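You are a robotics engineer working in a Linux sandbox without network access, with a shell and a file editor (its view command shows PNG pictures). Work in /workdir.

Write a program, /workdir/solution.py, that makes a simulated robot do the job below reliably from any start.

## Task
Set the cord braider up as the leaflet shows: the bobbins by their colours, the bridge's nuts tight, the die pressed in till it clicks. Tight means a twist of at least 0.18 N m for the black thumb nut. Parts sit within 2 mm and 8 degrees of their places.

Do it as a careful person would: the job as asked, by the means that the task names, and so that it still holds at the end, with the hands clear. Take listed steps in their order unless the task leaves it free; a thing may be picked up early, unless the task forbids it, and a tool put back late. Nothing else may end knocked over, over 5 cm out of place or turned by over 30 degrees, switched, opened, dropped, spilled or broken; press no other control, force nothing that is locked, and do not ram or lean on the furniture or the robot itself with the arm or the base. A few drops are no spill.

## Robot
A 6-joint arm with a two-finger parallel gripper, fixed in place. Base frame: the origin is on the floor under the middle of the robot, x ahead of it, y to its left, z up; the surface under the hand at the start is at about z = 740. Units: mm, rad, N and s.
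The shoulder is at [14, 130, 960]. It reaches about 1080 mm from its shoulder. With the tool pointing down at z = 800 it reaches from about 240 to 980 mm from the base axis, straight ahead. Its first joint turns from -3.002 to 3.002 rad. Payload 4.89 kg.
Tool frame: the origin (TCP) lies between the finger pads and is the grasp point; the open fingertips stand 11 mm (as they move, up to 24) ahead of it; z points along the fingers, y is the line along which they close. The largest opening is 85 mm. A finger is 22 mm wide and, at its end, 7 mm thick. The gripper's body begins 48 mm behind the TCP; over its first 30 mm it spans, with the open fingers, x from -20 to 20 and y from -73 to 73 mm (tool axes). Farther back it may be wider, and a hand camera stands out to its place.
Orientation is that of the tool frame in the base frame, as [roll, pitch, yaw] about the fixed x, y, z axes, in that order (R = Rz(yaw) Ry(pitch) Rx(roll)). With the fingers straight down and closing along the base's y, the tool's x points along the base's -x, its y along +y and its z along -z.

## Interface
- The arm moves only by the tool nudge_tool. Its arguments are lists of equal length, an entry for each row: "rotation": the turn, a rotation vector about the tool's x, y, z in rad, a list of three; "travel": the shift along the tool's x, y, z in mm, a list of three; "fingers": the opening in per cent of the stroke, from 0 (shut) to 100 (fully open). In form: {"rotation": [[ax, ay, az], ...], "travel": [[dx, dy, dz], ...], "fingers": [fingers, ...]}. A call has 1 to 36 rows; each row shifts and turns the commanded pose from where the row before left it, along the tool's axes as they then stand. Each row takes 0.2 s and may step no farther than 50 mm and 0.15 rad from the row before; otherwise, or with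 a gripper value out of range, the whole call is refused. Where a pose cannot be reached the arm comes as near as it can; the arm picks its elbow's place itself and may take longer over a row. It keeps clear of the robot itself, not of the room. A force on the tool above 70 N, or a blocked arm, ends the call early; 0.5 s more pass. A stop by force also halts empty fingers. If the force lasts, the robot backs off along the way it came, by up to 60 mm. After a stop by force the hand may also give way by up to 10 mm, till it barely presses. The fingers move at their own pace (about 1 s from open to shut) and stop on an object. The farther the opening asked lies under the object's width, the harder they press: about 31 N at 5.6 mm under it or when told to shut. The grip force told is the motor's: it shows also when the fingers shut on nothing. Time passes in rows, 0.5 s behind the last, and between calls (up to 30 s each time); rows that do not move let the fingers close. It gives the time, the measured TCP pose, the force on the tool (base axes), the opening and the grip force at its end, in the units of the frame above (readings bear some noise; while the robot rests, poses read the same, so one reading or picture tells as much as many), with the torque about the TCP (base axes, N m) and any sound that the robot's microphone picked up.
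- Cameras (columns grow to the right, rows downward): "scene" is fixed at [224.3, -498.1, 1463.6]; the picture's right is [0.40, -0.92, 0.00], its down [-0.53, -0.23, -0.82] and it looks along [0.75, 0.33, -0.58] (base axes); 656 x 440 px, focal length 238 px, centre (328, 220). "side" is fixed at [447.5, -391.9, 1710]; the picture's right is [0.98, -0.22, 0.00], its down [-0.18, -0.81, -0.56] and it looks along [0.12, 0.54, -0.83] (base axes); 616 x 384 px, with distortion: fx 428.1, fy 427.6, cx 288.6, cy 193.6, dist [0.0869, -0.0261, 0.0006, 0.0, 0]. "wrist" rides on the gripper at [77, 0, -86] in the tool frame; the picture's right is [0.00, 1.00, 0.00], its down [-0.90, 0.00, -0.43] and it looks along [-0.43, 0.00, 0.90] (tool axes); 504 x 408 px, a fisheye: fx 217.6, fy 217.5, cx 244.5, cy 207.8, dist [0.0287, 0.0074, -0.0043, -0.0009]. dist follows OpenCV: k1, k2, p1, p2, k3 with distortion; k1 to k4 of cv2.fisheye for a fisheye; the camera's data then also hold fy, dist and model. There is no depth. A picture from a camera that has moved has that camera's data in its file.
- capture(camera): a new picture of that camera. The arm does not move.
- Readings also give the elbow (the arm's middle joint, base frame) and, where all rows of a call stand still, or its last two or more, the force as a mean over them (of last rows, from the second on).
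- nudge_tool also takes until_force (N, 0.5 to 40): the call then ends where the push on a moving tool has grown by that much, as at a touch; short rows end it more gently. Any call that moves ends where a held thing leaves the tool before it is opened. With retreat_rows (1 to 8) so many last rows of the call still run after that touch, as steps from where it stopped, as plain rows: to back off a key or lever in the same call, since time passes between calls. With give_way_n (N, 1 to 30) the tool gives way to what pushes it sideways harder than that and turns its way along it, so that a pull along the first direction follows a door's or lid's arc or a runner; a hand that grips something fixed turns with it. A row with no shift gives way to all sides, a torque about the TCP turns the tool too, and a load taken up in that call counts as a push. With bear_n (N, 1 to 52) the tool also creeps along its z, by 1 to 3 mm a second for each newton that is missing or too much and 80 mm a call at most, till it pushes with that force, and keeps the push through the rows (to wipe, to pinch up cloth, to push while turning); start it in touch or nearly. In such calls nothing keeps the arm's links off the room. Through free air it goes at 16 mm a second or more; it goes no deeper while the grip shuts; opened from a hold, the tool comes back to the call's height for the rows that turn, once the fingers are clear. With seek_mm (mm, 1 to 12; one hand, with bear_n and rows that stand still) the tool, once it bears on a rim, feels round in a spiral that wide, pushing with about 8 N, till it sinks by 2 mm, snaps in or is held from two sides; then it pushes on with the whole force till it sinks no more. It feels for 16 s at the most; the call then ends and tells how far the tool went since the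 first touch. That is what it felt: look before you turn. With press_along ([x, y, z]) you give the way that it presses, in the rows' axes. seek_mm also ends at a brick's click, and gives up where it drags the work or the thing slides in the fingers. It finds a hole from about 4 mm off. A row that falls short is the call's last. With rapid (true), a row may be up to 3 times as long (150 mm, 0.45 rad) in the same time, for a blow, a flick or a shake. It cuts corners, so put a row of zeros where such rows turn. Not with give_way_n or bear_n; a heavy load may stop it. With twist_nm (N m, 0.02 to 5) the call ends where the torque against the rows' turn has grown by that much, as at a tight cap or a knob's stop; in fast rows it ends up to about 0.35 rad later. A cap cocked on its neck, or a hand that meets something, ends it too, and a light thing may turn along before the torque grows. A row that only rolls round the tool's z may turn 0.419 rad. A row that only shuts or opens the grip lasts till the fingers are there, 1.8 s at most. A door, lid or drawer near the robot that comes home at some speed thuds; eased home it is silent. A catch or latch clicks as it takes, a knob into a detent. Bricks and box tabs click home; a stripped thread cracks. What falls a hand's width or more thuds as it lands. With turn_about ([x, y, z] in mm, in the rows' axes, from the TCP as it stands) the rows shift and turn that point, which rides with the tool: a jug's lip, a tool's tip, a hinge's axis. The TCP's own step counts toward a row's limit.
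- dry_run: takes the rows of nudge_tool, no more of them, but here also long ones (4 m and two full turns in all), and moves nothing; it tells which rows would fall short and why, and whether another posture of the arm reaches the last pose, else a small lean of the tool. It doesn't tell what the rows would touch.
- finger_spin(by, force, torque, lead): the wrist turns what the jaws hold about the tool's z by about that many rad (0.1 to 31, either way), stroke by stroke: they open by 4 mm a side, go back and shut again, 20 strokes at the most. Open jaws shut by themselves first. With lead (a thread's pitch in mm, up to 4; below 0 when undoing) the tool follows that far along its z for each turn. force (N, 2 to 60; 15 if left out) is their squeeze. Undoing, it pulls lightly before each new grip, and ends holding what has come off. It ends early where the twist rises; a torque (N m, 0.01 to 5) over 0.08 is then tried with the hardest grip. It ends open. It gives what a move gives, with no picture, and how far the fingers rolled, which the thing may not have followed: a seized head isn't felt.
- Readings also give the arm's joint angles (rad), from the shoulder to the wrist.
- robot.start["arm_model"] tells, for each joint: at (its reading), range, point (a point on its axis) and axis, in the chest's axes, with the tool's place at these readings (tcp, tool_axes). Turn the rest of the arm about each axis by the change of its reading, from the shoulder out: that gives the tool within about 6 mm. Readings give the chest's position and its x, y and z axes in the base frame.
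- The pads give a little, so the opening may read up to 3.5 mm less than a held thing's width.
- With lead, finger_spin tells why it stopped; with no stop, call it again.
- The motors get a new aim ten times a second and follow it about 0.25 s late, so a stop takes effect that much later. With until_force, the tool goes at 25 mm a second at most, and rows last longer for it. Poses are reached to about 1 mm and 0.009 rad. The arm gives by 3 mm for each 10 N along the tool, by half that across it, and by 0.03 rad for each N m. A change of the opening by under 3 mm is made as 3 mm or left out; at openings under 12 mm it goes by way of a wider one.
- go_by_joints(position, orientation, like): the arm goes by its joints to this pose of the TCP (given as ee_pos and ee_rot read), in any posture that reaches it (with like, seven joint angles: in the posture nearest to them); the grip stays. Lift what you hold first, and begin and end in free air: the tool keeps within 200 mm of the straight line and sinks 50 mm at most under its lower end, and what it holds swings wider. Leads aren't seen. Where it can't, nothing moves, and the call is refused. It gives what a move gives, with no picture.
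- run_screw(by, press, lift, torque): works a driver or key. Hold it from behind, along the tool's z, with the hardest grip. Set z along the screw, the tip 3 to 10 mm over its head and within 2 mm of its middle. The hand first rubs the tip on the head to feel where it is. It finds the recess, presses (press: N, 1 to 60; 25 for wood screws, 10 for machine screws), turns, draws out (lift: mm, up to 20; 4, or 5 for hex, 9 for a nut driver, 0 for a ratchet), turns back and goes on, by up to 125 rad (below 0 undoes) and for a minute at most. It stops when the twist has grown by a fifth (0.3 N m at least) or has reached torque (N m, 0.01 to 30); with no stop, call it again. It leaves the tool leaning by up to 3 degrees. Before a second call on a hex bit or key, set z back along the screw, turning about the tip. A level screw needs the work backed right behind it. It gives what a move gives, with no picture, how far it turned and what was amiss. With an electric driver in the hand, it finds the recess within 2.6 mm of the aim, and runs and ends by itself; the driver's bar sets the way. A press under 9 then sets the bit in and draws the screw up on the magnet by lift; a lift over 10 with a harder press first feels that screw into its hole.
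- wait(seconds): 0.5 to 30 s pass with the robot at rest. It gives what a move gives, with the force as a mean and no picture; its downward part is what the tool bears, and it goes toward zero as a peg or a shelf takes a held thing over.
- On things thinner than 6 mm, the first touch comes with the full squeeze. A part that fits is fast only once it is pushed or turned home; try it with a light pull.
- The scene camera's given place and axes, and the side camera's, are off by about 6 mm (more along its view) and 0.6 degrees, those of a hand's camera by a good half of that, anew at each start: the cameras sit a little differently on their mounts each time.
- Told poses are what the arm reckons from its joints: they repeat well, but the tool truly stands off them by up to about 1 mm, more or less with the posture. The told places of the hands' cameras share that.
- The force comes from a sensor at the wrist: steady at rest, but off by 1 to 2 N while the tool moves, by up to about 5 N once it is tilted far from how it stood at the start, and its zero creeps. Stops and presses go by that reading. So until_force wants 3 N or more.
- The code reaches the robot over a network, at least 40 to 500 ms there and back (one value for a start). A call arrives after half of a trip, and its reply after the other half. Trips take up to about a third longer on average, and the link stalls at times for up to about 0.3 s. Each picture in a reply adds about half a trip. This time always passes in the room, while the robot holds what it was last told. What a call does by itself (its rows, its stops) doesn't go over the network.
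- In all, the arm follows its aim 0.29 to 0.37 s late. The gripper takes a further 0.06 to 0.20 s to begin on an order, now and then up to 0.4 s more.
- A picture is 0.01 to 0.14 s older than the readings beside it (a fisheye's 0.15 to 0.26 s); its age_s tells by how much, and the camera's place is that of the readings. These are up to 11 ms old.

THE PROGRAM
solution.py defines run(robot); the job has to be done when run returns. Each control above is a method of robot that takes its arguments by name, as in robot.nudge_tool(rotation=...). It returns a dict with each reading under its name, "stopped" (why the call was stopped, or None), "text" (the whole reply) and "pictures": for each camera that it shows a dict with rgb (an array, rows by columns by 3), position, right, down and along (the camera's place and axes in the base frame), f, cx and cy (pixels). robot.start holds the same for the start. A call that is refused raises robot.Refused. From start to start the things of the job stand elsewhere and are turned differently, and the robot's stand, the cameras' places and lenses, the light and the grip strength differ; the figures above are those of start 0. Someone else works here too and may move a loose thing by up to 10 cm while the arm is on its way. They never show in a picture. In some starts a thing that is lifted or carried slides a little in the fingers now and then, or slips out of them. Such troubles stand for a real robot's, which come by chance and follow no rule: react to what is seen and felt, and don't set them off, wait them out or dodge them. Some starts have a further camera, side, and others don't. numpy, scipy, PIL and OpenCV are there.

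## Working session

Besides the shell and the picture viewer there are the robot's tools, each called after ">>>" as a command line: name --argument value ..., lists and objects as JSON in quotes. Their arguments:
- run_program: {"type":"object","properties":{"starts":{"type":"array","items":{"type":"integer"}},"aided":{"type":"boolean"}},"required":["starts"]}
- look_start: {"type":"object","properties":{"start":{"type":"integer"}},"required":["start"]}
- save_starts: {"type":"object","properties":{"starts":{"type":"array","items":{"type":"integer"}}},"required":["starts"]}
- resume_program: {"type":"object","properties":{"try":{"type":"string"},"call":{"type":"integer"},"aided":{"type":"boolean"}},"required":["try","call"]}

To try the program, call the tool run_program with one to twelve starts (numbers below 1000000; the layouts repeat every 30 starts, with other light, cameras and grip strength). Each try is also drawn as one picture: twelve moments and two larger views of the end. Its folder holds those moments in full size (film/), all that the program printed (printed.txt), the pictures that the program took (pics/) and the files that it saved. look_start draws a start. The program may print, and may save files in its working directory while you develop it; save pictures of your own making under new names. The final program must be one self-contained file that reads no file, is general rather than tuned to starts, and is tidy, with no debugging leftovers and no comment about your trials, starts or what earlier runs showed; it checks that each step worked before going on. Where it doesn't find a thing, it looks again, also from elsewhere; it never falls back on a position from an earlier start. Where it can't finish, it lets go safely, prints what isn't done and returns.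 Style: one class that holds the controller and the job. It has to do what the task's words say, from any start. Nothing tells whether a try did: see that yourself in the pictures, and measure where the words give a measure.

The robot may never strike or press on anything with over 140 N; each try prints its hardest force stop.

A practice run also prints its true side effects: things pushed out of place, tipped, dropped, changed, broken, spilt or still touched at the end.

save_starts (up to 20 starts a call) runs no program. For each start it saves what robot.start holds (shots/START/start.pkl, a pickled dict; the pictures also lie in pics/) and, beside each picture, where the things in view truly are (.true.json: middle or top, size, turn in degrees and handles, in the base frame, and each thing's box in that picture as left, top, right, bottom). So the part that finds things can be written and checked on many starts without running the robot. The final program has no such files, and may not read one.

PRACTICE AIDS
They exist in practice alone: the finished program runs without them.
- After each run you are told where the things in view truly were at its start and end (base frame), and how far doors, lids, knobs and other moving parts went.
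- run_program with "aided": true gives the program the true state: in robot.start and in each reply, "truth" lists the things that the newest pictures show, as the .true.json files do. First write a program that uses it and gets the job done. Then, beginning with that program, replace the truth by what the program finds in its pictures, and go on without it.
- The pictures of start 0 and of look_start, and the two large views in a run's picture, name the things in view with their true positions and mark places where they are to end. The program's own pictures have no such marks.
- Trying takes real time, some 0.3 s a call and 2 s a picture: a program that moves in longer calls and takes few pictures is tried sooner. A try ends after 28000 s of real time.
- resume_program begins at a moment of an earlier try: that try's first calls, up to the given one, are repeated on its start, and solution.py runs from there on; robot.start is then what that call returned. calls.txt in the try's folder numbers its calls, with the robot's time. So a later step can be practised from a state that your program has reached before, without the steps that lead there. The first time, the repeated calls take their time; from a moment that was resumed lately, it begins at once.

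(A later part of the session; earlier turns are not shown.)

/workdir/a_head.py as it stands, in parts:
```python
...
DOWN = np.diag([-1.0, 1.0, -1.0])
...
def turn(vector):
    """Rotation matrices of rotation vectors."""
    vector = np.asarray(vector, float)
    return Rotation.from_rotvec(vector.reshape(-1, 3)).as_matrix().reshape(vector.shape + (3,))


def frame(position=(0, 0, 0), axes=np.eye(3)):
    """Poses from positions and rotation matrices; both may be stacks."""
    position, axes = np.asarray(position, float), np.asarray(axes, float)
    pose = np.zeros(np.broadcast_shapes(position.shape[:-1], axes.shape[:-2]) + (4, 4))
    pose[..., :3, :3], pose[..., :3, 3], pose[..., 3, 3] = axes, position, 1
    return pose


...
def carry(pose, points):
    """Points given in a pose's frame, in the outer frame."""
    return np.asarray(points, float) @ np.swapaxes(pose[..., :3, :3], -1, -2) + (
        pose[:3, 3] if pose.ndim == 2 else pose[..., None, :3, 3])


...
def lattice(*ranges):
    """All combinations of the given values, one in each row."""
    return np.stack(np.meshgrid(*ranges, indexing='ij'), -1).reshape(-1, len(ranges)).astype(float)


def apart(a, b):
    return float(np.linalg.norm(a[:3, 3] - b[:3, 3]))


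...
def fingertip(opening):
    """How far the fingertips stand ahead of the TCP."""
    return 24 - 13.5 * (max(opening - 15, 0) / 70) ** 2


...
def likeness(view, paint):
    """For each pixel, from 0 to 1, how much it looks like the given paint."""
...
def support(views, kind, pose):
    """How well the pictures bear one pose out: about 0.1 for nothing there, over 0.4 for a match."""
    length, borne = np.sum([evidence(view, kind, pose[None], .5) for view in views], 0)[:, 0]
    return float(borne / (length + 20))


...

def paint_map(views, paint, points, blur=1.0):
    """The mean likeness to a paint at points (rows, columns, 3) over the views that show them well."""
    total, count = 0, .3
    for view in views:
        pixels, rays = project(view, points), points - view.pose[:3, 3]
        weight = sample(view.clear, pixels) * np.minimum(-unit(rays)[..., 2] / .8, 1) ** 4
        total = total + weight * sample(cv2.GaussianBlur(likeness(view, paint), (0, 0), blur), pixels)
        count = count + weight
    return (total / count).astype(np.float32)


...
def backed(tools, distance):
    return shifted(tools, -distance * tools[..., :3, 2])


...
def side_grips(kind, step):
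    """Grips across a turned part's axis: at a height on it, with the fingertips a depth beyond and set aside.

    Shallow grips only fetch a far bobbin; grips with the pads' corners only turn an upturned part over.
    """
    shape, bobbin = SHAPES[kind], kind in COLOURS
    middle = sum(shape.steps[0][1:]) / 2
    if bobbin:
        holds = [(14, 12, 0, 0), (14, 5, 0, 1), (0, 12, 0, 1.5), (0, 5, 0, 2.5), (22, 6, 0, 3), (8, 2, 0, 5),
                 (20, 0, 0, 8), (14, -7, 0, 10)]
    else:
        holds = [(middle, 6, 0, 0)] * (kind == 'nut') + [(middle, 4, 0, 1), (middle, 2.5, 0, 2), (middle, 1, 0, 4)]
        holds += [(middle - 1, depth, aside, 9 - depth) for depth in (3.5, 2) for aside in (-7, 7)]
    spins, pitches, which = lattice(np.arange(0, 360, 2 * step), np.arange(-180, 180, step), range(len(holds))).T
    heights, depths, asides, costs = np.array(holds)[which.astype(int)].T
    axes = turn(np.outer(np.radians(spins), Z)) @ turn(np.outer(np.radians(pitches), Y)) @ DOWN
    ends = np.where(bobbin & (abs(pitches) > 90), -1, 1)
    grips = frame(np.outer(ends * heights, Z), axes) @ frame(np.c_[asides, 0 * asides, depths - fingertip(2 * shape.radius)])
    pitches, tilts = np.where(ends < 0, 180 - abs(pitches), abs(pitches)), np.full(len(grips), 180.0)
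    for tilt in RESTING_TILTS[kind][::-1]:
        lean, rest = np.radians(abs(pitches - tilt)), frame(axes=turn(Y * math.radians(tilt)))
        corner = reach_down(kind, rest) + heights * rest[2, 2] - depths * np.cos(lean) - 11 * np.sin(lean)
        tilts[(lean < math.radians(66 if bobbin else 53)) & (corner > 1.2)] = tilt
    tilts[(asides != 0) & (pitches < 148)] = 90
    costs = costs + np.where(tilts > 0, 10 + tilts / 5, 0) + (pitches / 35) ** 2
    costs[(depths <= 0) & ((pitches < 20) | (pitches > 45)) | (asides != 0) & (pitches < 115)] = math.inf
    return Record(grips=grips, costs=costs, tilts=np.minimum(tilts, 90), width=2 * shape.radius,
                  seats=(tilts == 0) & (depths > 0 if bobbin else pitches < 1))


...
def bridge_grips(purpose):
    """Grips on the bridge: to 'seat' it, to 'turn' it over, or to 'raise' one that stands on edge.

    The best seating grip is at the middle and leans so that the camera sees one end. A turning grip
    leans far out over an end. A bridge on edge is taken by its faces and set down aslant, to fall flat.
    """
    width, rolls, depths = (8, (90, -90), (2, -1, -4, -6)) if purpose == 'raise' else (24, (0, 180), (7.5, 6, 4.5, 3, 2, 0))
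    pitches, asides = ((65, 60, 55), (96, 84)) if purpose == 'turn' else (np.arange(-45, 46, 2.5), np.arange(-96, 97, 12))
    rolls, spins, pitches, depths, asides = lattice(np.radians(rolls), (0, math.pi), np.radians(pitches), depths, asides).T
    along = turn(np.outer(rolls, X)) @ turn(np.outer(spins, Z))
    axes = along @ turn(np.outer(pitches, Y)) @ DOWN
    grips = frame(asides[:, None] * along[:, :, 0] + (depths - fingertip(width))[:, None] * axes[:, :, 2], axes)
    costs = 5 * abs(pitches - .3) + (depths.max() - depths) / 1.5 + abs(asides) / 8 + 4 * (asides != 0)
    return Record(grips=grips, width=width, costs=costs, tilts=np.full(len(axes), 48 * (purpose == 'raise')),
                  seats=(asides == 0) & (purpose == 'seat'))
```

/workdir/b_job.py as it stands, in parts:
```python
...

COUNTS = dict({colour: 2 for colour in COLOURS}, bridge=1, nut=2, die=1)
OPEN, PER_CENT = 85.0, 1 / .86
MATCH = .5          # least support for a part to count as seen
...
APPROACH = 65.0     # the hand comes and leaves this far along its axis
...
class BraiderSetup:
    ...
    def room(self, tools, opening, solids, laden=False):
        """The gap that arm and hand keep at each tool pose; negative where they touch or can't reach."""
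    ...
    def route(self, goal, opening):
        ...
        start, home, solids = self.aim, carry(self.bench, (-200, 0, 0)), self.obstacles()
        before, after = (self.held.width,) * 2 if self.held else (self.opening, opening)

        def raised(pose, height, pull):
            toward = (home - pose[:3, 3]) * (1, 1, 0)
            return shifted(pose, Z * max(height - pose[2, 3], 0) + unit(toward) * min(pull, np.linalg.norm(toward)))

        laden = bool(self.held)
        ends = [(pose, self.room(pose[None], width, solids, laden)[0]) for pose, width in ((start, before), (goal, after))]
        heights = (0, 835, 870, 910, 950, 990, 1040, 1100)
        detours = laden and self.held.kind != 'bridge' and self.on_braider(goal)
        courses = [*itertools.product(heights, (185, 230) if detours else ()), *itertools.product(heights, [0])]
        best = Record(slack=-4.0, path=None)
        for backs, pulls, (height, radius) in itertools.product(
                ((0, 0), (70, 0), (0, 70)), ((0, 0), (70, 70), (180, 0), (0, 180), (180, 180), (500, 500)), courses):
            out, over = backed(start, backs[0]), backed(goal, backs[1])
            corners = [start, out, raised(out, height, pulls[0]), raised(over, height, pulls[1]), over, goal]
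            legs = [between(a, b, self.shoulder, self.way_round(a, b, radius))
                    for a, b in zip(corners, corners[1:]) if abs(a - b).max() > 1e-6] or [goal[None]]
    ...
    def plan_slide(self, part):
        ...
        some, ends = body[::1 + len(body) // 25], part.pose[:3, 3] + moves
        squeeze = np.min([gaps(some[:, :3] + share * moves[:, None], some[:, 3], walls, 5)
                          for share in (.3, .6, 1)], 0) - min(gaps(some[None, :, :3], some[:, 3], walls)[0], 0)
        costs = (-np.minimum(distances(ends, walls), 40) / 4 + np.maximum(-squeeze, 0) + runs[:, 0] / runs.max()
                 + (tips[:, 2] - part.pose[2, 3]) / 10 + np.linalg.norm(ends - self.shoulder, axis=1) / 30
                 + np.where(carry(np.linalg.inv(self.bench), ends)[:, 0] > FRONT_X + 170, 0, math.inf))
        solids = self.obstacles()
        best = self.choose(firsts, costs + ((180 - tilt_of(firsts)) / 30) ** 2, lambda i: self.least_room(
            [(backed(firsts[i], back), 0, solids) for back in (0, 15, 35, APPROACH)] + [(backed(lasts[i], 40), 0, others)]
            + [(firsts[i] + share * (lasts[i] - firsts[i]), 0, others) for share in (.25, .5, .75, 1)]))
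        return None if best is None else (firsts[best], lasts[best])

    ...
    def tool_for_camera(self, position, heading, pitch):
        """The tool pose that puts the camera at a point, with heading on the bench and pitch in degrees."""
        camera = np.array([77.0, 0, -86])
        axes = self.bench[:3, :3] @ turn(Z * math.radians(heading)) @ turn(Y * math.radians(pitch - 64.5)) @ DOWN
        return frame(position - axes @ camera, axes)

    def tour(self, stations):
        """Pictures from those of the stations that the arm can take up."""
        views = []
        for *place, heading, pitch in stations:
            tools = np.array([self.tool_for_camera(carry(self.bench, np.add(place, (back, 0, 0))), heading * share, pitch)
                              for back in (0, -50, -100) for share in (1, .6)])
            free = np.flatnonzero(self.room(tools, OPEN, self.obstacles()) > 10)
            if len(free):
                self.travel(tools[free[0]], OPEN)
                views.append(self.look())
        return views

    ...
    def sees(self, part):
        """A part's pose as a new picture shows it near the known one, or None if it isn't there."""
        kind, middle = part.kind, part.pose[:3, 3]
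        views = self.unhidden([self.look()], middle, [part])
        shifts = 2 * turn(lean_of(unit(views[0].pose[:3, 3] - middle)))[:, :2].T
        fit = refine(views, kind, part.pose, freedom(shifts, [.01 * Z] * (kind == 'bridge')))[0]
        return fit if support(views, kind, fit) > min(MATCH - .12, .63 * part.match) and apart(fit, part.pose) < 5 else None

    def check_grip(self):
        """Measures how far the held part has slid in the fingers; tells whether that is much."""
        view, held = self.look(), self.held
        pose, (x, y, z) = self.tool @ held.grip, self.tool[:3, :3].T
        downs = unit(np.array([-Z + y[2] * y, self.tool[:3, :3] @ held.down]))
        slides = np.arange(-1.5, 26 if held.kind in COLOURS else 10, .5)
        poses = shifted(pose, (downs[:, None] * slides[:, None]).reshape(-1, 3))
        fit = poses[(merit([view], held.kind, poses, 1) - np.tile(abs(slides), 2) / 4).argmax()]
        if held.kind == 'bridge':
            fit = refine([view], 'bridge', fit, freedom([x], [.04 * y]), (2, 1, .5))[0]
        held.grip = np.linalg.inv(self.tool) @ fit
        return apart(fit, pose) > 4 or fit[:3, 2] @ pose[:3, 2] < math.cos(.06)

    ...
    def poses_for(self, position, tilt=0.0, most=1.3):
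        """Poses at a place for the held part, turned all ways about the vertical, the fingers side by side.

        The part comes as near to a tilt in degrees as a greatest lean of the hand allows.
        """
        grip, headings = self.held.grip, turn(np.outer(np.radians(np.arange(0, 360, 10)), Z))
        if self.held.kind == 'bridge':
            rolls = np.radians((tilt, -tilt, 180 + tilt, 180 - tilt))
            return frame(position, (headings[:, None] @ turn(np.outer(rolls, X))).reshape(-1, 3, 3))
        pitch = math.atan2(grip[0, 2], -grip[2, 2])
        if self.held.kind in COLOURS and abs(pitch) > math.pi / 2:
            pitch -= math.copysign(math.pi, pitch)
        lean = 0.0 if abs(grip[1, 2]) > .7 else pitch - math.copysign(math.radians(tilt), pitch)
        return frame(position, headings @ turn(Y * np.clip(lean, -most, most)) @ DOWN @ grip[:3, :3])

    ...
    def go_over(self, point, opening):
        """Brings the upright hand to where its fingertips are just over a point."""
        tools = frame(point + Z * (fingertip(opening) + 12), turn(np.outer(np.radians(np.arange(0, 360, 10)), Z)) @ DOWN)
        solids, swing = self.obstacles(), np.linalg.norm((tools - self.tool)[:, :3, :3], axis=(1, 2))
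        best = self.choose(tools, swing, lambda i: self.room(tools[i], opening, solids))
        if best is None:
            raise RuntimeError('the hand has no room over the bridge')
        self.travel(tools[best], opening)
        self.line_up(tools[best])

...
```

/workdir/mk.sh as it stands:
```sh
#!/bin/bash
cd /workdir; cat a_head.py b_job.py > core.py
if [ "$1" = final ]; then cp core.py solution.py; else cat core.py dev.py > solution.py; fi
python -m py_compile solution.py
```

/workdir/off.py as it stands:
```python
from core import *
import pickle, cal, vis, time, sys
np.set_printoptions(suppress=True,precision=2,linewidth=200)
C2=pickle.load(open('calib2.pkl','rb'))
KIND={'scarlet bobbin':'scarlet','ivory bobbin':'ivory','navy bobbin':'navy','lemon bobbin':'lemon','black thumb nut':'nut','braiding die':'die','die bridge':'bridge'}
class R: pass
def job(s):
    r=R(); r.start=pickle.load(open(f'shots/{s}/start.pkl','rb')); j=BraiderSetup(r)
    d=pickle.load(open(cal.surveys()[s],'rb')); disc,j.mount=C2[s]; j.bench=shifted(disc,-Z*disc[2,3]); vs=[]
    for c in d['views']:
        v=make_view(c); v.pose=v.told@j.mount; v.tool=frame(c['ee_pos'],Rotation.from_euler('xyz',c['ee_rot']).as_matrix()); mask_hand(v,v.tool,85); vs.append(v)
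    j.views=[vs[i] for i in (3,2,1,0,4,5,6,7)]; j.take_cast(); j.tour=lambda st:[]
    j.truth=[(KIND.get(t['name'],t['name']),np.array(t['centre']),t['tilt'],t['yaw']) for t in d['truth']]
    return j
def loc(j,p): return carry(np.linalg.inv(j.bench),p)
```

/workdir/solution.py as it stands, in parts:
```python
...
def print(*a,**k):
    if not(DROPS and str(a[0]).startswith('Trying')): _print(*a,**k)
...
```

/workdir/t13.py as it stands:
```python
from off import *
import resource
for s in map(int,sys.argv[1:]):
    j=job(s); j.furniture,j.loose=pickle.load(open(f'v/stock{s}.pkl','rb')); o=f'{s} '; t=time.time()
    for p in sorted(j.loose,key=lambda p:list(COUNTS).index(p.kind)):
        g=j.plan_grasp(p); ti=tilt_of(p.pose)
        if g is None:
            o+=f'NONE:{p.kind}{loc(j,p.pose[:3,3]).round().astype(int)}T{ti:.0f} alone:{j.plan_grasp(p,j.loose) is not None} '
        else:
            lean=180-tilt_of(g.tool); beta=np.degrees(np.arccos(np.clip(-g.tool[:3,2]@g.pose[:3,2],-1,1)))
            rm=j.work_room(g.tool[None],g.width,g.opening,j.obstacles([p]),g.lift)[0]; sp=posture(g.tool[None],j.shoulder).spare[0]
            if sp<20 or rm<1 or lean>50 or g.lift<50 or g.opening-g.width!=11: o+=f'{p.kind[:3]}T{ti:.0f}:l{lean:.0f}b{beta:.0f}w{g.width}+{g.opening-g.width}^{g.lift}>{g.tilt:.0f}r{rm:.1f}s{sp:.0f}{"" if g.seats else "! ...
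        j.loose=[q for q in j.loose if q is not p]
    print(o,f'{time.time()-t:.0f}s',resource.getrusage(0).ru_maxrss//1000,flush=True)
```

```bash
cd /workdir; python - <<'E'
def rep(f,pairs):
    s=open(f).read()
    for a,b in pairs:
        assert s.count(a)==1,a
        s=s.replace(a,b)
    open(f,'w').write(s)
rep('a_head.py',[
("""    grips = frame(np.outer(ends * heights, Z), axes) @ frame(np.c_[asides, 0 * asides, depths - fingertip(2 * shape.radius)])
""","""    grips = (frame(np.outer(ends * heights, Z), axes)
             @ frame(np.c_[asides, 0 * asides, depths - fingertip(2 * shape.radius)]))
"""),
("""    width, rolls, depths = (8, (90, -90), (2, -1, -4, -6)) if purpose == 'raise' else (24, (0, 180), (7.5, 6, 4.5, 3, 2, 0))
    pitches, asides = ((65, 60, 55), (96, 84)) if purpose == 'turn' else (np.arange(-45, 46, 2.5), np.arange(-96, 97, 12))
    rolls, spins, pitches, depths, asides = lattice(np.radians(rolls), (0, math.pi), np.radians(pitches), depths, asides).T
""","""    width, rolls, depths = 24, (0, 180), (7.5, 6, 4.5, 3, 2, 0)
    pitches, asides = np.arange(-45, 46, 2.5), np.arange(-96, 97, 12)
    if purpose == 'raise':
        width, rolls, depths = 8, (90, -90), (2, -1, -4, -6)
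    if purpose == 'turn':
        pitches, asides = (65, 60, 55), (96, 84)
    rolls, spins, pitches, depths, asides = lattice(*map(np.radians, (rolls, (0, 180), pitches)), depths, asides).T
"""),
("def paint_map(views, paint, points, blur=1.0):","def paint_map(views, paint, points):"),
("cv2.GaussianBlur(likeness(view, paint), (0, 0), blur), pixels)","cv2.GaussianBlur(likeness(view, paint), (0, 0), 1), pixels)"),
])
rep('b_job.py',[
("""        ends = [(pose, self.room(pose[None], width, solids, laden)[0]) for pose, width in ((start, before), (goal, after))]
""","""        ends = [(pose, self.room(pose[None], width, solids, laden)[0])
                for pose, width in ((start, before), (goal, after))]
"""),
("""            [(backed(firsts[i], back), 0, solids) for back in (0, 15, 35, APPROACH)] + [(backed(lasts[i], 40), 0, others)]
""","""            [(backed(firsts[i], back), 0, solids) for back in (0, 15, 35, APPROACH)]
            + [(backed(lasts[i], 40), 0, others)]
"""),
("""            tools = np.array([self.tool_for_camera(carry(self.bench, np.add(place, (back, 0, 0))), heading * share, pitch)
""","""            tools = np.array([self.tool_for_camera(carry(self.bench, place + back * X), heading * share, pitch)
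"""),
("""        return fit if support(views, kind, fit) > min(MATCH - .12, .63 * part.match) and apart(fit, part.pose) < 5 else None
""","""        is_there = support(views, kind, fit) > min(MATCH - .12, .63 * part.match) and apart(fit, part.pose) < 5
        return fit if is_there else None
"""),
("""        tools = frame(point + Z * (fingertip(opening) + 12), turn(np.outer(np.radians(np.arange(0, 360, 10)), Z)) @ DOWN)
""","""        tools = frame(point + Z * (fingertip(opening) + 12), HEADINGS @ DOWN)
"""),
("""        grip, headings = self.held.grip, turn(np.outer(np.radians(np.arange(0, 360, 10)), Z))
""","""        grip = self.held.grip
"""),
("(headings[:, None] @ turn(np.outer(rolls, X)))","(HEADINGS[:, None] @ turn(np.outer(rolls, X)))"),
("frame(position, headings @ turn(Y * np.clip","frame(position, HEADINGS @ turn(Y * np.clip"),
("COUNTS = dict(","HEADINGS = turn(np.outer(np.radians(np.arange(0, 360, 10)), Z))\nCOUNTS = dict("),
])
E
grep -n "paint_map(" a_head.py b_job.py; ./mk.sh final; awk 'length>120{print FILENAME": "FNR": "length}' solution.py
python - <<'E'
import ast,re
s=open('/workdir/solution.py').read(); t=ast.parse(s)
names=[n.name for n in ast.walk(t) if isinstance(n,(ast.FunctionDef,ast.ClassDef))]+[x.id for n in t.body if isinstance(n,ast.Assign) for x in ast.walk(n) if isinstance(x,ast.Name) and isinstance(x.ctx,ast.Store)]
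for n in set(names):
    if len(re.findall(r'\b'+n+r'\b',s))<2: print('unused',n)
for f in ast.walk(t):
    if isinstance(f,ast.FunctionDef):
        st={x.id for x in ast.walk(f) if isinstance(x,ast.Name) and isinstance(x.ctx,ast.Store)}|{a.arg for a in f.args.args}
        ld={x.id for x in ast.walk(f) if isinstance(x,ast.Name) and isinstance(x.ctx,ast.Load)}
        u=st-ld-{'_','self'}
        if u: print(f.name,u)
attrs=set(re.findall(r'self\.(\w+)',s))
for a in attrs:
    if len(re.findall(r'\.'+a+r'\b',s))<2 and 'def '+a not in s: print('attr',a)
E
OMP_NUM_THREADS=1 timeout 500 python t13.py 2>&1 | tail -8
```

```text
a_head.py:351:def paint_map(views, paint, points):
a_head.py:364:    paint, size = paint_map(views, kind, points), 2.2 if kind in COLOURS else 1.3
b_job.py:402:            _, place, yaw = find_rectangle(paint_map(self.views, PAINT[name], points), pitch, size[:2])
b_job.py:448:        paint, found = paint_map(self.views, 'bridge', points.reshape(-1, len(ys), 3)).ravel(), []
unused __init__
check_grip {'z'}
```

```bash
cd /workdir; sed -i 's/pose, (x, y, z) = self.tool @ held.grip, self.tool\[:3, :3\].T/pose, (x, y) = self.tool @ held.grip, self.tool[:3, :2].T/' b_job.py; grep -n "pose, (x, y)" b_job.py; ./mk.sh final; cat off.py | head -40; cp solution.py v/final_1.py
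```

```text
566:        pose, (x, y) = self.tool @ held.grip, self.tool[:3, :2].T
from core import *
import pickle, cal, vis, time, sys
np.set_printoptions(suppress=True,precision=2,linewidth=200)
C2=pickle.load(open('calib2.pkl','rb'))
KIND={'scarlet bobbin':'scarlet','ivory bobbin':'ivory','navy bobbin':'navy','lemon bobbin':'lemon','black thumb nut':'nut','braiding die':'die','die bridge':'bridge'}
class R: pass
def job(s):
    r=R(); r.start=pickle.load(open(f'shots/{s}/start.pkl','rb')); j=BraiderSetup(r)
    d=pickle.load(open(cal.surveys()[s],'rb')); disc,j.mount=C2[s]; j.bench=shifted(disc,-Z*disc[2,3]); vs=[]
    for c in d['views']:
        v=make_view(c); v.pose=v.told@j.mount; v.tool=frame(c['ee_pos'],Rotation.from_euler('xyz',c['ee_rot']).as_matrix()); mask_hand(v,v.tool,85); vs.append(v)
    j.views=[vs[i] for i in (3,2,1,0,4,5,6,7)]; j.take_cast(); j.tour=lambda st:[]
    j.truth=[(KIND.get(t['name'],t['name']),np.array(t['centre']),t['tilt'],t['yaw']) for t in d['truth']]
    return j
def loc(j,p): return carry(np.linalg.inv(j.bench),p)
```

>>> run_program --starts '[120,121,122,123,124,125,126,127,128,129]' --aided false

```text
start 120: the program ran to its end; ended at 1041 s after 335 calls; force stops 0; side effects: none; picture: runs/038_start120/film.png
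truly, at the start (base frame, mm): scarlet bobbin middle [548.0, 250.0, 768.0], turned -18.0 degrees; ivory bobbin middle [502.0, 425.0, 768.0], turned -148.0 degrees; navy bobbin middle [903.0, 439.0, 768.0], turned 10.0 degrees; lemon bobbin middle [718.0, 279.0, 768.0], turned -92.0 degrees; ivory bobbin middle [805.0, 276.0, 771.0], turned -166.0 degrees; scarlet bobbin middle [748.0, 397.0, 776.0], turned -90.0 degrees; lemon bobbin middle [681.0, 467.0, 768.0], turned 76.0 degrees; navy bobbin middle [531.0, 329.0, 768.0], turned 101.0 degrees; die bridge middle [721.0, -58.0, 762.0], turned -3.0 degrees; black thumb nut middle [462.0, -137.0, 747.0], turned 93.0 degrees; black thumb nut middle [713.0, -188.0, 747.0], turned 122.0 degrees; braiding die middle [737.0, -117.0, 759.0], turned -86.0 degrees
truly, at the end (base frame, mm): scarlet bobbin middle [650.0, 154.0, 820.0], turned -13.0 degrees; ivory bobbin middle [787.0, 96.0, 820.0], turned -143.0 degrees; navy bobbin middle [690.0, 56.0, 820.0], turned -49.0 degrees; lemon bobbin middle [747.0, 193.0, 820.0], turned 38.0 degrees; ivory bobbin middle [690.0, 193.0, 820.0], turned -166.0 degrees; scarlet bobbin middle [747.0, 57.0, 820.0], turned -115.0 degrees; lemon bobbin middle [650.0, 96.0, 820.0], turned 36.0 degrees; navy bobbin middle [786.0, 153.0, 820.0], turned 109.0 degrees; die bridge middle [719.0, 125.0, 894.0], turned -90.0 degrees; black thumb nut middle [718.0, 245.0, 905.0], turned 62.0 degrees; black thumb nut middle [718.0, 5.0, 905.0], turned 95.0 degrees; braiding die middle [719.0, 125.0, 900.0], turned -125.0 degrees; bobbin board middle [716.0, 365.0, 751.0], turned -90.0 degrees; braider leaflet middle [978.0, 104.0, 873.0], turned -89.0 degrees; bridge board middle [719.0,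 -85.0, 749.0], turned -93.0 degrees
The braider is set up.

start 121: the program ran to its end; ended at 1132 s after 451 calls; force stops 0; side effects: none; picture: runs/038_start121/film.png
truly, at the start (base frame, mm): scarlet bobbin middle [252.0, 707.0, 776.0], turned -45.0 degrees; ivory bobbin middle [64.0, 642.0, 768.0], turned -87.0 degrees; navy bobbin middle [291.0, 912.0, 755.0], turned 28.0 degrees; lemon bobbin middle [334.0, 728.0, 771.0], turned -150.0 degrees; ivory bobbin middle [343.0, 799.0, 776.0], turned -45.0 degrees; scarlet bobbin middle [225.0, 857.0, 768.0], turned -16.0 degrees; lemon bobbin middle [223.0, 759.0, 776.0], turned -24.0 degrees; navy bobbin middle [178.0, 586.0, 768.0], turned -174.0 degrees; die bridge middle [559.0, 462.0, 762.0], turned 43.0 degrees; black thumb nut middle [364.0, 316.0, 747.0], turned 161.0 degrees; black thumb nut middle [579.0, 367.0, 751.0], turned 111.0 degrees; braiding die middle [682.0, 421.0, 749.0], turned 43.0 degrees
truly, at the end (base frame, mm): scarlet bobbin middle [351.0, 567.0, 820.0], turned -40.0 degrees; ivory bobbin middle [487.0, 625.0, 820.0], turned -87.0 degrees; navy bobbin middle [447.0, 528.0, 820.0], turned -120.0 degrees; lemon bobbin middle [391.0, 528.0, 820.0], turned -144.0 degrees; ivory bobbin middle [351.0, 625.0, 820.0], turned -30.0 degrees; scarlet bobbin middle [488.0, 567.0, 820.0], turned -21.0 degrees; lemon bobbin middle [391.0, 664.0, 820.0], turned -23.0 degrees; navy bobbin middle [447.0, 665.0, 820.0], turned 179.0 degrees; die bridge middle [420.0, 596.0, 894.0], turned -45.0 degrees; black thumb nut middle [334.0, 681.0, 905.0], turned 126.0 degrees; black thumb nut middle [504.0, 511.0, 905.0], turned 96.0 degrees; braiding die middle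 [420.0, 596.0, 900.0], turned 45.0 degrees; bobbin board middle [252.0, 753.0, 751.0], turned -45.0 degrees; braider leaflet middle [610.0, 778.0, 873.0], turned -44.0 degrees; bridge board middle [577.0, 442.0, 749.0], turned -47.0 degrees
The braider is set up.

start 122: the program ran to its end; ended at 1090 s after 391 calls; force stops 0; side effects: none; picture: runs/038_start122/film.png
truly, at the start (base frame, mm): scarlet bobbin middle [787.0, -393.0, 768.0], turned -99.0 degrees; ivory bobbin middle [788.0, -227.0, 776.0], turned -135.0 degrees; navy bobbin middle [989.0, -446.0, 768.0], turned -75.0 degrees; lemon bobbin middle [835.0, -364.0, 776.0], turned -135.0 degrees; ivory bobbin middle [899.0, -428.0, 776.0], turned 132.0 degrees; scarlet bobbin middle [923.0, -282.0, 755.0], turned -49.0 degrees; lemon bobbin middle [876.0, -228.0, 755.0], turned -36.0 degrees; navy bobbin middle [631.0, -203.0, 768.0], turned -133.0 degrees; die bridge middle [530.0, -626.0, 762.0], turned -45.0 degrees; black thumb nut middle [277.0, -526.0, 747.0], turned 150.0 degrees; black thumb nut middle [433.0, -648.0, 751.0], turned 179.0 degrees; braiding die middle [550.0, -803.0, 749.0], turned 129.0 degrees
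truly, at the end (base frame, mm): scarlet bobbin middle [638.0, -422.0, 820.0], turned -94.0 degrees; ivory bobbin middle [695.0, -558.0, 820.0], turned -125.0 degrees; navy bobbin middle [735.0, -518.0, 820.0], turned -35.0 degrees; lemon bobbin middle [736.0, -462.0, 820.0], turned -165.0 degrees; ivory bobbin middle [695.0, -422.0, 820.0], turned 146.0 degrees; scarlet bobbin middle [638.0, -558.0, 820.0], turned -80.0 degrees; lemon bobbin middle [598.0, -462.0, 820.0], turned 85.0 degrees; navy bobbin middle [599.0, -518.0, 820.0], turned -178.0 degrees; die bridge middle [667.0, -490.0, 894.0], turned 45.0 degrees; black thumb nut middle [752.0, -405.0, 905.0], turned 110.0 degrees; black thumb nut middle [582.0, -575.0, 905.0], turned 154.0 degrees; braiding die middle [667.0, -490.0, 900.0], turned 119.0 degrees; bobbin board middle [835.0, -319.0, 751.0], turned -135.0 degrees; braider leaflet middle [854.0, -679.0, 873.0], turned -134.0 degrees; bridge board middle [511.0, -646.0, 749.0], turned -135.0 degrees
The braider is set up.

start 123: the program ran to its end; ended at 900 s after 343 calls; force stops 0; side effects: none; picture: runs/038_start123/film.png
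truly, at the start (base frame, mm): scarlet bobbin middle [316.0, 715.0, 768.0], turned -66.0 degrees; ivory bobbin middle [133.0, 664.0, 768.0], turned 67.0 degrees; navy bobbin middle [365.0, 894.0, 776.0], turned 110.0 degrees; lemon bobbin middle [329.0, 800.0, 776.0], turned -45.0 degrees; ivory bobbin middle [406.0, 813.0, 771.0], turned -90.0 degrees; scarlet bobbin middle [183.0, 823.0, 768.0], turned -81.0 degrees; lemon bobbin middle [238.0, 799.0, 776.0], turned -45.0 degrees; navy bobbin middle [245.0, 642.0, 755.0], turned -163.0 degrees; die bridge middle [591.0, 495.0, 762.0], turned 45.0 degrees; black thumb nut middle [388.0, 355.0, 747.0], turned -139.0 degrees; black thumb nut middle [595.0, 334.0, 747.0], turned 66.0 degrees; braiding die middle [668.0, 448.0, 750.0], turned -6.0 degrees
truly, at the end (base frame, mm): scarlet bobbin middle [387.0, 603.0, 820.0], turned -60.0 degrees; ivory bobbin middle [387.0, 659.0, 820.0], turned 67.0 degrees; navy bobbin middle [483.0, 700.0, 820.0], turned 106.0 degrees; lemon bobbin middle [427.0, 700.0, 820.0], turned -75.0 degrees; ivory bobbin middle [523.0, 660.0, 820.0], turned -95.0 degrees; scarlet bobbin middle [523.0, 603.0, 820.0], turned -86.0 degrees; lemon bobbin middle [427.0, 563.0, 820.0], turned -50.0 degrees; navy bobbin middle [483.0, 564.0, 820.0], turned 2.0 degrees; die bridge middle [455.0, 631.0, 894.0], turned -45.0 degrees; black thumb nut middle [540.0, 547.0, 905.0], turned -168.0 degrees; black thumb nut middle [370.0, 716.0, 905.0], turned 38.0 degrees; braiding die middle [455.0, 631.0, 900.0], turned -7.0 degrees; bobbin board middle [283.0, 799.0, 751.0], turned -45.0 degrees; braider leaflet middle [639.0, 816.0, 873.0], turned -45.0 degrees; bridge board middle [610.0, 476.0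, 749.0], turned -45.0 degrees
The braider is set up.

start 124: the program ran to its end; ended at 936 s after 308 calls; force stops 0; side effects: none; picture: runs/038_start124/film.png
truly, at the start (base frame, mm): scarlet bobbin middle [216.0, 691.0, 776.0], turned -127.0 degrees; ivory bobbin middle [90.0, 586.0, 768.0], turned -61.0 degrees; navy bobbin middle [229.0, 808.0, 776.0], turned 136.0 degrees; lemon bobbin middle [237.0, 627.0, 768.0], turned -119.0 degrees; ivory bobbin middle [300.0, 787.0, 776.0], turned 97.0 degrees; scarlet bobbin middle [181.0, 780.0, 776.0], turned -41.0 degrees; lemon bobbin middle [169.0, 713.0, 776.0], turned 45.0 degrees; navy bobbin middle [179.0, 521.0, 768.0], turned 171.0 degrees; die bridge middle [510.0, 435.0, 762.0], turned 46.0 degrees; black thumb nut middle [480.0, 324.0, 755.0], turned -44.0 degrees; black thumb nut middle [569.0, 328.0, 747.0], turned 58.0 degrees; braiding die middle [699.0, 430.0, 749.0], turned -109.0 degrees; bridge board middle [529.0, 416.0, 749.0], turned -44.0 degrees
truly, at the end (base frame, mm): scarlet bobbin middle [315.0, 533.0, 820.0], turned -132.0 degrees; ivory bobbin middle [452.0, 589.0, 820.0], turned -85.0 degrees; navy bobbin middle [412.0, 493.0, 820.0], turned 141.0 degrees; lemon bobbin middle [356.0, 629.0, 820.0], turned -114.0 degrees; ivory bobbin middle [315.0, 589.0, 820.0], turned 57.0 degrees; scarlet bobbin middle [452.0, 533.0, 820.0], turned -67.0 degrees; lemon bobbin middle [356.0, 493.0, 820.0], turned 40.0 degrees; navy bobbin middle [412.0, 629.0, 820.0], turned 166.0 degrees; die bridge middle [384.0, 561.0, 894.0], turned 135.0 degrees; black thumb nut middle [469.0, 476.0, 905.0], turned -76.0 degrees; black thumb nut middle [299.0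, 646.0, 905.0], turned 25.0 degrees; braiding die middle [384.0, 561.0, 900.0], turned -109.0 degrees; bobbin board middle [184.0, 735.0, 751.0], turned -41.0 degrees; braider leaflet middle [605.0, 724.0, 873.0], turned -46.0 degrees; bridge board middle [529.0, 416.0, 749.0], turned -44.0 degrees
The braider is set up.

start 125: the program ran to its end; ended at 1031 s after 356 calls; force stops 0; side effects: none; picture: runs/038_start125/film.png
truly, at the start (base frame, mm): scarlet bobbin middle [76.0, 703.0, 776.0], turned -176.0 degrees; ivory bobbin middle [-10.0, 682.0, 768.0], turned 132.0 degrees; navy bobbin middle [188.0, 891.0, 776.0], turned -45.0 degrees; lemon bobbin middle [134.0, 810.0, 776.0], turned 152.0 degrees; ivory bobbin middle [232.0, 867.0, 776.0], turned -70.0 degrees; scarlet bobbin middle [44.0, 824.0, 755.0], turned -135.0 degrees; lemon bobbin middle [-11.0, 781.0, 768.0], turned 148.0 degrees; navy bobbin middle [78.0, 455.0, 768.0], turned 30.0 degrees; die bridge middle [397.0, 412.0, 762.0], turned 55.0 degrees; black thumb nut middle [368.0, 263.0, 755.0], turned 148.0 degrees; black thumb nut middle [427.0, 309.0, 752.0], turned 127.0 degrees; braiding die middle [495.0, 475.0, 757.0], turned -36.0 degrees; bridge board middle [419.0, 397.0, 749.0], turned -35.0 degrees
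truly, at the end (base frame, mm): scarlet bobbin middle [245.0, 604.0, 820.0], turned 178.0 degrees; ivory bobbin middle [382.0, 660.0, 820.0], turned 132.0 degrees; navy bobbin middle [341.0, 700.0, 820.0], turned -40.0 degrees; lemon bobbin middle [285.0, 700.0, 820.0], turned 136.0 degrees; ivory bobbin middle [244.0, 660.0, 820.0], turned -65.0 degrees; scarlet bobbin middle [381.0, 603.0, 820.0], turned 135.0 degrees; lemon bobbin middle [285.0, 563.0, 820.0], turned 103.0 degrees; navy bobbin middle [342.0, 563.0, 820.0], turned 35.0 degrees; die bridge middle [312.0, 631.0, 894.0], turned 135.0 degrees; black thumb nut middle [228.0, 716.0, 905.0], turned 146.0 degrees; black thumb nut middle [398.0, 547.0, 905.0], turned 110.0 degrees; braiding die middle [313.0, 631.0, 900.0], turned -37.0 degrees; bobbin board middle [142.0, 799.0, 751.0], turned -45.0 degrees; braider leaflet middle [462.0, 843.0, 873.0], turned -47.0 degrees; bridge board middle [419.0, 397.0, 749.0], turned -34.0 degrees
The braider is set up.

start 126: the program ran to its end; ended at 932 s after 376 calls; force stops 0; side effects: none; picture: runs/038_start126/film.png
truly, at the start (base frame, mm): scarlet bobbin middle [584.0, 345.0, 768.0], turned -139.0 degrees; ivory bobbin middle [632.0, 555.0, 768.0], turned -3.0 degrees; navy bobbin middle [810.0, 551.0, 768.0], turned -150.0 degrees; lemon bobbin middle [790.0, 440.0, 776.0], turned -96.0 degrees; ivory bobbin middle [836.0, 385.0, 768.0], turned -84.0 degrees; scarlet bobbin middle [713.0, 550.0, 768.0], turned 168.0 degrees; lemon bobbin middle [702.0, 490.0, 776.0], turned 100.0 degrees; navy bobbin middle [631.0, 385.0, 771.0], turned -142.0 degrees; die bridge middle [619.0, 38.0, 762.0], turned 5.0 degrees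; black thumb nut middle [562.0, -16.0, 755.0], turned -37.0 degrees; black thumb nut middle [632.0, -46.0, 751.0], turned 40.0 degrees; braiding die middle [703.0, -60.0, 751.0], turned 7.0 degrees; pinion spindle middle [713.0, -155.0, 775.0], turned -90.0 degrees; brass bush middle [603.0, -155.0, 754.0], turned -90.0 degrees; pinion spindle middle [713.0, -210.0, 775.0], turned -90.0 degrees; bridge board middle [621.0, 11.0, 749.0], turned -85.0 degrees
truly, at the end (base frame, mm): scarlet bobbin middle [649.0, 254.0, 820.0], turned -139.0 degrees; ivory bobbin middle [786.0, 197.0, 820.0], turned -23.0 degrees; navy bobbin middle [786.0, 254.0, 820.0], turned -150.0 degrees; lemon bobbin middle [746.0, 293.0, 820.0], turned -91.0 degrees; ivory bobbin middle [690.0, 294.0, 820.0], turned -79.0 degrees; scarlet bobbin middle [746.0, 157.0, 820.0], turned 167.0 degrees; lemon bobbin middle [650.0, 197.0, 820.0], turned 75.0 degrees; navy bobbin middle [690.0, 157.0, 820.0], turned -95.0 degrees; die bridge middle [717.0, 225.0, 894.0], turned 90.0 degrees; black thumb nut middle [718.0, 105.0, 905.0], turned -75.0 degrees; black thumb nut middle [718.0, 345.0, 905.0], turned 33.0 degrees; braiding die middle [717.0, 225.0, 900.0], turned 74.0 degrees; bobbin board middle [715.0, 465.0, 751.0], turned -90.0 degrees; braider leaflet middle [973.0, 291.0, 873.0], turned -89.0 degrees; bridge board middle [621.0, 11.0, 749.0], turned -85.0 degrees
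The braider is set up.

start 127: the program ran to its end; ended at 1021 s after 344 calls; force stops 0; side effects: none; picture: runs/038_start127/film.png
truly, at the start (base frame, mm): scarlet bobbin middle [287.0, 675.0, 776.0], turned 76.0 degrees; ivory bobbin middle [116.0, 609.0, 768.0], turned 97.0 degrees; navy bobbin middle [324.0, 832.0, 768.0], turned -166.0 degrees; lemon bobbin middle [378.0, 639.0, 770.0], turned -158.0 degrees; ivory bobbin middle [441.0, 699.0, 770.0], turned 36.0 degrees; scarlet bobbin middle [266.0, 776.0, 768.0], turned 115.0 degrees; lemon bobbin middle [203.0, 719.0, 768.0], turned -70.0 degrees; navy bobbin middle [164.0, 518.0, 768.0], turned 67.0 degrees; die bridge middle [626.0, 389.0, 762.0], turned 45.0 degrees; black thumb nut middle [586.0, 265.0, 755.0], turned 30.0 degrees; black thumb nut middle [662.0, 349.0, 755.0], turned -17.0 degrees; braiding die middle [726.0, 357.0, 749.0], turned 130.0 degrees; bobbin board middle [319.0, 693.0, 751.0], turned -45.0 degrees
truly, at the end (base frame, mm): scarlet bobbin middle [421.0, 497.0, 820.0], turned 71.0 degrees; ivory bobbin middle [422.0, 554.0, 820.0], turned 81.0 degrees; navy bobbin middle [518.0, 593.0, 820.0], turned -171.0 degrees; lemon bobbin middle [461.0, 457.0, 820.0], turned -9.0 degrees; ivory bobbin middle [559.0, 553.0, 820.0], turned 26.0 degrees; scarlet bobbin middle [559.0, 497.0, 820.0], turned -76.0 degrees; lemon bobbin middle [462.0, 594.0, 820.0], turned -26.0 degrees; navy bobbin middle [518.0, 457.0, 820.0], turned 72.0 degrees; die bridge middle [490.0, 525.0, 894.0], turned -45.0 degrees; black thumb nut middle [405.0, 610.0, 905.0], turned -1.0 degrees; black thumb nut middle [575.0, 441.0, 905.0], turned -48.0 degrees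; braiding die middle [490.0, 525.0, 900.0], turned 137.0 degrees; bobbin board middle [318.0, 693.0, 751.0], turned -45.0 degrees; braider leaflet middle [656.0, 735.0, 873.0], turned -46.0 degrees; bridge board middle [646.0, 370.0, 749.0], turned -45.0 degrees
The braider is set up.

start 128: the program ran to its end; ended at 894 s after 349 calls; force stops 0; side effects: none; picture: runs/038_start128/film.png
truly, at the start (base frame, mm): scarlet bobbin middle [733.0, 383.0, 776.0], turned -90.0 degrees; ivory bobbin middle [566.0, 433.0, 768.0], turned -27.0 degrees; navy bobbin middle [1006.0, 479.0, 768.0], turned 96.0 degrees; lemon bobbin middle [806.0, 326.0, 768.0], turned -94.0 degrees; ivory bobbin middle [883.0, 327.0, 768.0], turned -144.0 degrees; scarlet bobbin middle [813.0, 433.0, 776.0], turned 120.0 degrees; lemon bobbin middle [833.0, 506.0, 768.0], turned -12.0 degrees; navy bobbin middle [616.0, 247.0, 768.0], turned -64.0 degrees; die bridge middle [747.0, -26.0, 762.0], turned 5.0 degrees; black thumb nut middle [606.0, -118.0, 750.0], turned 38.0 degrees; black thumb nut middle [736.0, -98.0, 755.0], turned 170.0 degrees; braiding die middle [841.0, -110.0, 749.0], turned -177.0 degrees
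truly, at the end (base frame, mm): scarlet bobbin middle [699.0, 203.0, 820.0], turned -90.0 degrees; ivory bobbin middle [836.0, 146.0, 820.0], turned -22.0 degrees; navy bobbin middle [740.0, 106.0, 820.0], turned 87.0 degrees; lemon bobbin middle [796.0, 243.0, 820.0], turned -98.0 degrees; ivory bobbin middle [739.0, 244.0, 820.0], turned -144.0 degrees; scarlet bobbin middle [796.0, 106.0, 820.0], turned 95.0 degrees; lemon bobbin middle [699.0, 146.0, 820.0], turned -13.0 degrees; navy bobbin middle [836.0, 203.0, 820.0], turned -64.0 degrees; die bridge middle [767.0, 175.0, 894.0], turned 90.0 degrees; black thumb nut middle [768.0, 295.0, 905.0], turned 3.0 degrees; black thumb nut middle [768.0, 55.0, 905.0], turned 141.0 degrees; braiding die middle [767.0, 175.0, 900.0], turned -176.0 degrees; bobbin board middle [765.0, 415.0, 751.0], turned -90.0 degrees; braider leaflet middle [1036.0, 104.0, 873.0], turned -91.0 degrees; bridge board middle [749.0, -53.0, 749.0], turned -85.0 degrees
The braider is set up.

start 129: the program ran to its end; ended at 522 s after 277 calls; force stops 0; side effects: none; picture: runs/038_start129/film.png
truly, at the start (base frame, mm): scarlet bobbin middle [759.0, 416.0, 776.0], turned -89.0 degrees; ivory bobbin middle [690.0, 442.0, 776.0], turned -112.0 degrees; navy bobbin middle [971.0, 475.0, 768.0], turned 69.0 degrees; lemon bobbin middle [878.0, 329.0, 770.0], turned -54.0 degrees; ivory bobbin middle [955.0, 426.0, 755.0], turned -87.0 degrees; scarlet bobbin middle [844.0, 500.0, 776.0], turned 9.0 degrees; lemon bobbin middle [758.0, 480.0, 776.0], turned -89.0 degrees; navy bobbin middle [655.0, 169.0, 768.0], turned -123.0 degrees; die bridge middle [818.0, -18.0, 762.0], turned 0.0 degrees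; black thumb nut middle [743.0, -71.0, 755.0], turned -69.0 degrees; black thumb nut middle [814.0, -121.0, 747.0], turned 54.0 degrees; braiding die middle [944.0, -123.0, 749.0], turned 91.0 degrees
truly, at the end (base frame, mm): scarlet bobbin middle [750.0, 204.0, 820.0], turned -84.0 degrees; ivory bobbin middle [789.0, 244.0, 820.0], turned -108.0 degrees; navy bobbin middle [1047.0, 464.0, 768.0], turned 69.0 degrees; lemon bobbin middle [878.0, 329.0, 770.0], turned -54.0 degrees; ivory bobbin middle [886.0, 147.0, 820.0], turned -63.0 degrees; scarlet bobbin middle [846.0, 107.0, 820.0], turned -117.0 degrees; lemon bobbin middle [758.0, 480.0, 776.0], turned -89.0 degrees; navy bobbin middle [886.0, 204.0, 820.0], turned -98.0 degrees; die bridge middle [818.0, -18.0, 762.0], turned 0.0 degrees; black thumb nut middle [743.0, -71.0, 755.0], turned -69.0 degrees; black thumb nut middle [814.0, -121.0, 747.0], turned 54.0 degrees; braiding die middle [944.0, -123.0, 749.0], turned 91.0 degrees; bridge board middle [818.0, -45.0, 749.0], turned -90.0 degrees; brass bush middle [703.0, -205.0, 754.0], turned -90.0 degrees; pinion spindle middle [813.0, -205.0, 775.0], turned -90.0 degrees; brass bush middle [703.0, -260.0, 754.0], turned -90.0 degrees
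Trying again: the navy part is not where it was
Trying again: the hand has no room at the navy part
Trying again: the hand has no room at the navy part
Trying again: the hand has no room at the navy part
Trying again: the hand has no room at the navy part
Trying again: the hand has no room at the navy part
Stopped: the navy part could not be fitted. Not fitted: navy, lemon, lemon, bridge, nut, nut, die.
```

```bash
cd /workdir; cmp solution.py v/final_1.py && echo same; cat t13.py; grep -l "not where it was" runs/*/log.txt runs/*/printed.txt 2>/dev/null | tr '\n' ' '; tail -5 runs/038_start129/calls.txt | cut -c1-250
```

```text
same
from off import *
import resource
for s in map(int,sys.argv[1:]):
    j=job(s); j.furniture,j.loose=pickle.load(open(f'v/stock{s}.pkl','rb')); o=f'{s} '; t=time.time()
    for p in sorted(j.loose,key=lambda p:list(COUNTS).index(p.kind)):
        g=j.plan_grasp(p); ti=tilt_of(p.pose)
        if g is None:
            o+=f'NONE:{p.kind}{loc(j,p.pose[:3,3]).round().astype(int)}T{ti:.0f} alone:{j.plan_grasp(p,j.loose) is not None} '
        else:
            lean=180-tilt_of(g.tool); beta=np.degrees(np.arccos(np.clip(-g.tool[:3,2]@g.pose[:3,2],-1,1)))
            rm=j.work_room(g.tool[None],g.width,g.opening,j.obstacles([p]),g.lift)[0]; sp=posture(g.tool[None],j.shoulder).spare[0]
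            if sp<20 or rm<1 or lean>50 or g.lift<50 or g.opening-g.width!=11: o+=f'{p.kind[:3]}T{ti:.0f}:l{lean:.0f}b{beta:.0f}w{g.width}+{g.opening-g.width}^{g.lift}>{g.tilt:.0f}r{rm:.1f}s{sp:.0f}{"" if g.seats else "!"} '
        j.loose=[q for q in j.loose if q is not p]
    print(o,f'{time.time()-t:.0f}s',resource.getrusage(0).ru_maxrss//1000,flush=True)
runs/018_start24/log.txt runs/020_start4/log.txt runs/028_start37/log.txt runs/032_start30/log.txt runs/032_start34/log.txt runs/032_start43/log.txt runs/032_start44/log.txt runs/032_start51/log.txt runs/033_start47/log.txt runs/034_start34/log.txt runs/037_start47/log.txt runs/018_start24/printed.txt runs/020_start4/printed.txt runs/028_start37/printed.txt runs/033_start47/printed.txt runs/034_start34/printed.txt runs/037_start47/printed.txt runs/038_start129/printed.txt 273 518.0 s wait
274 518.1 s capture
275 520.5 s nudge_tool
276 521.6 s wait
277 521.7 s capture
```

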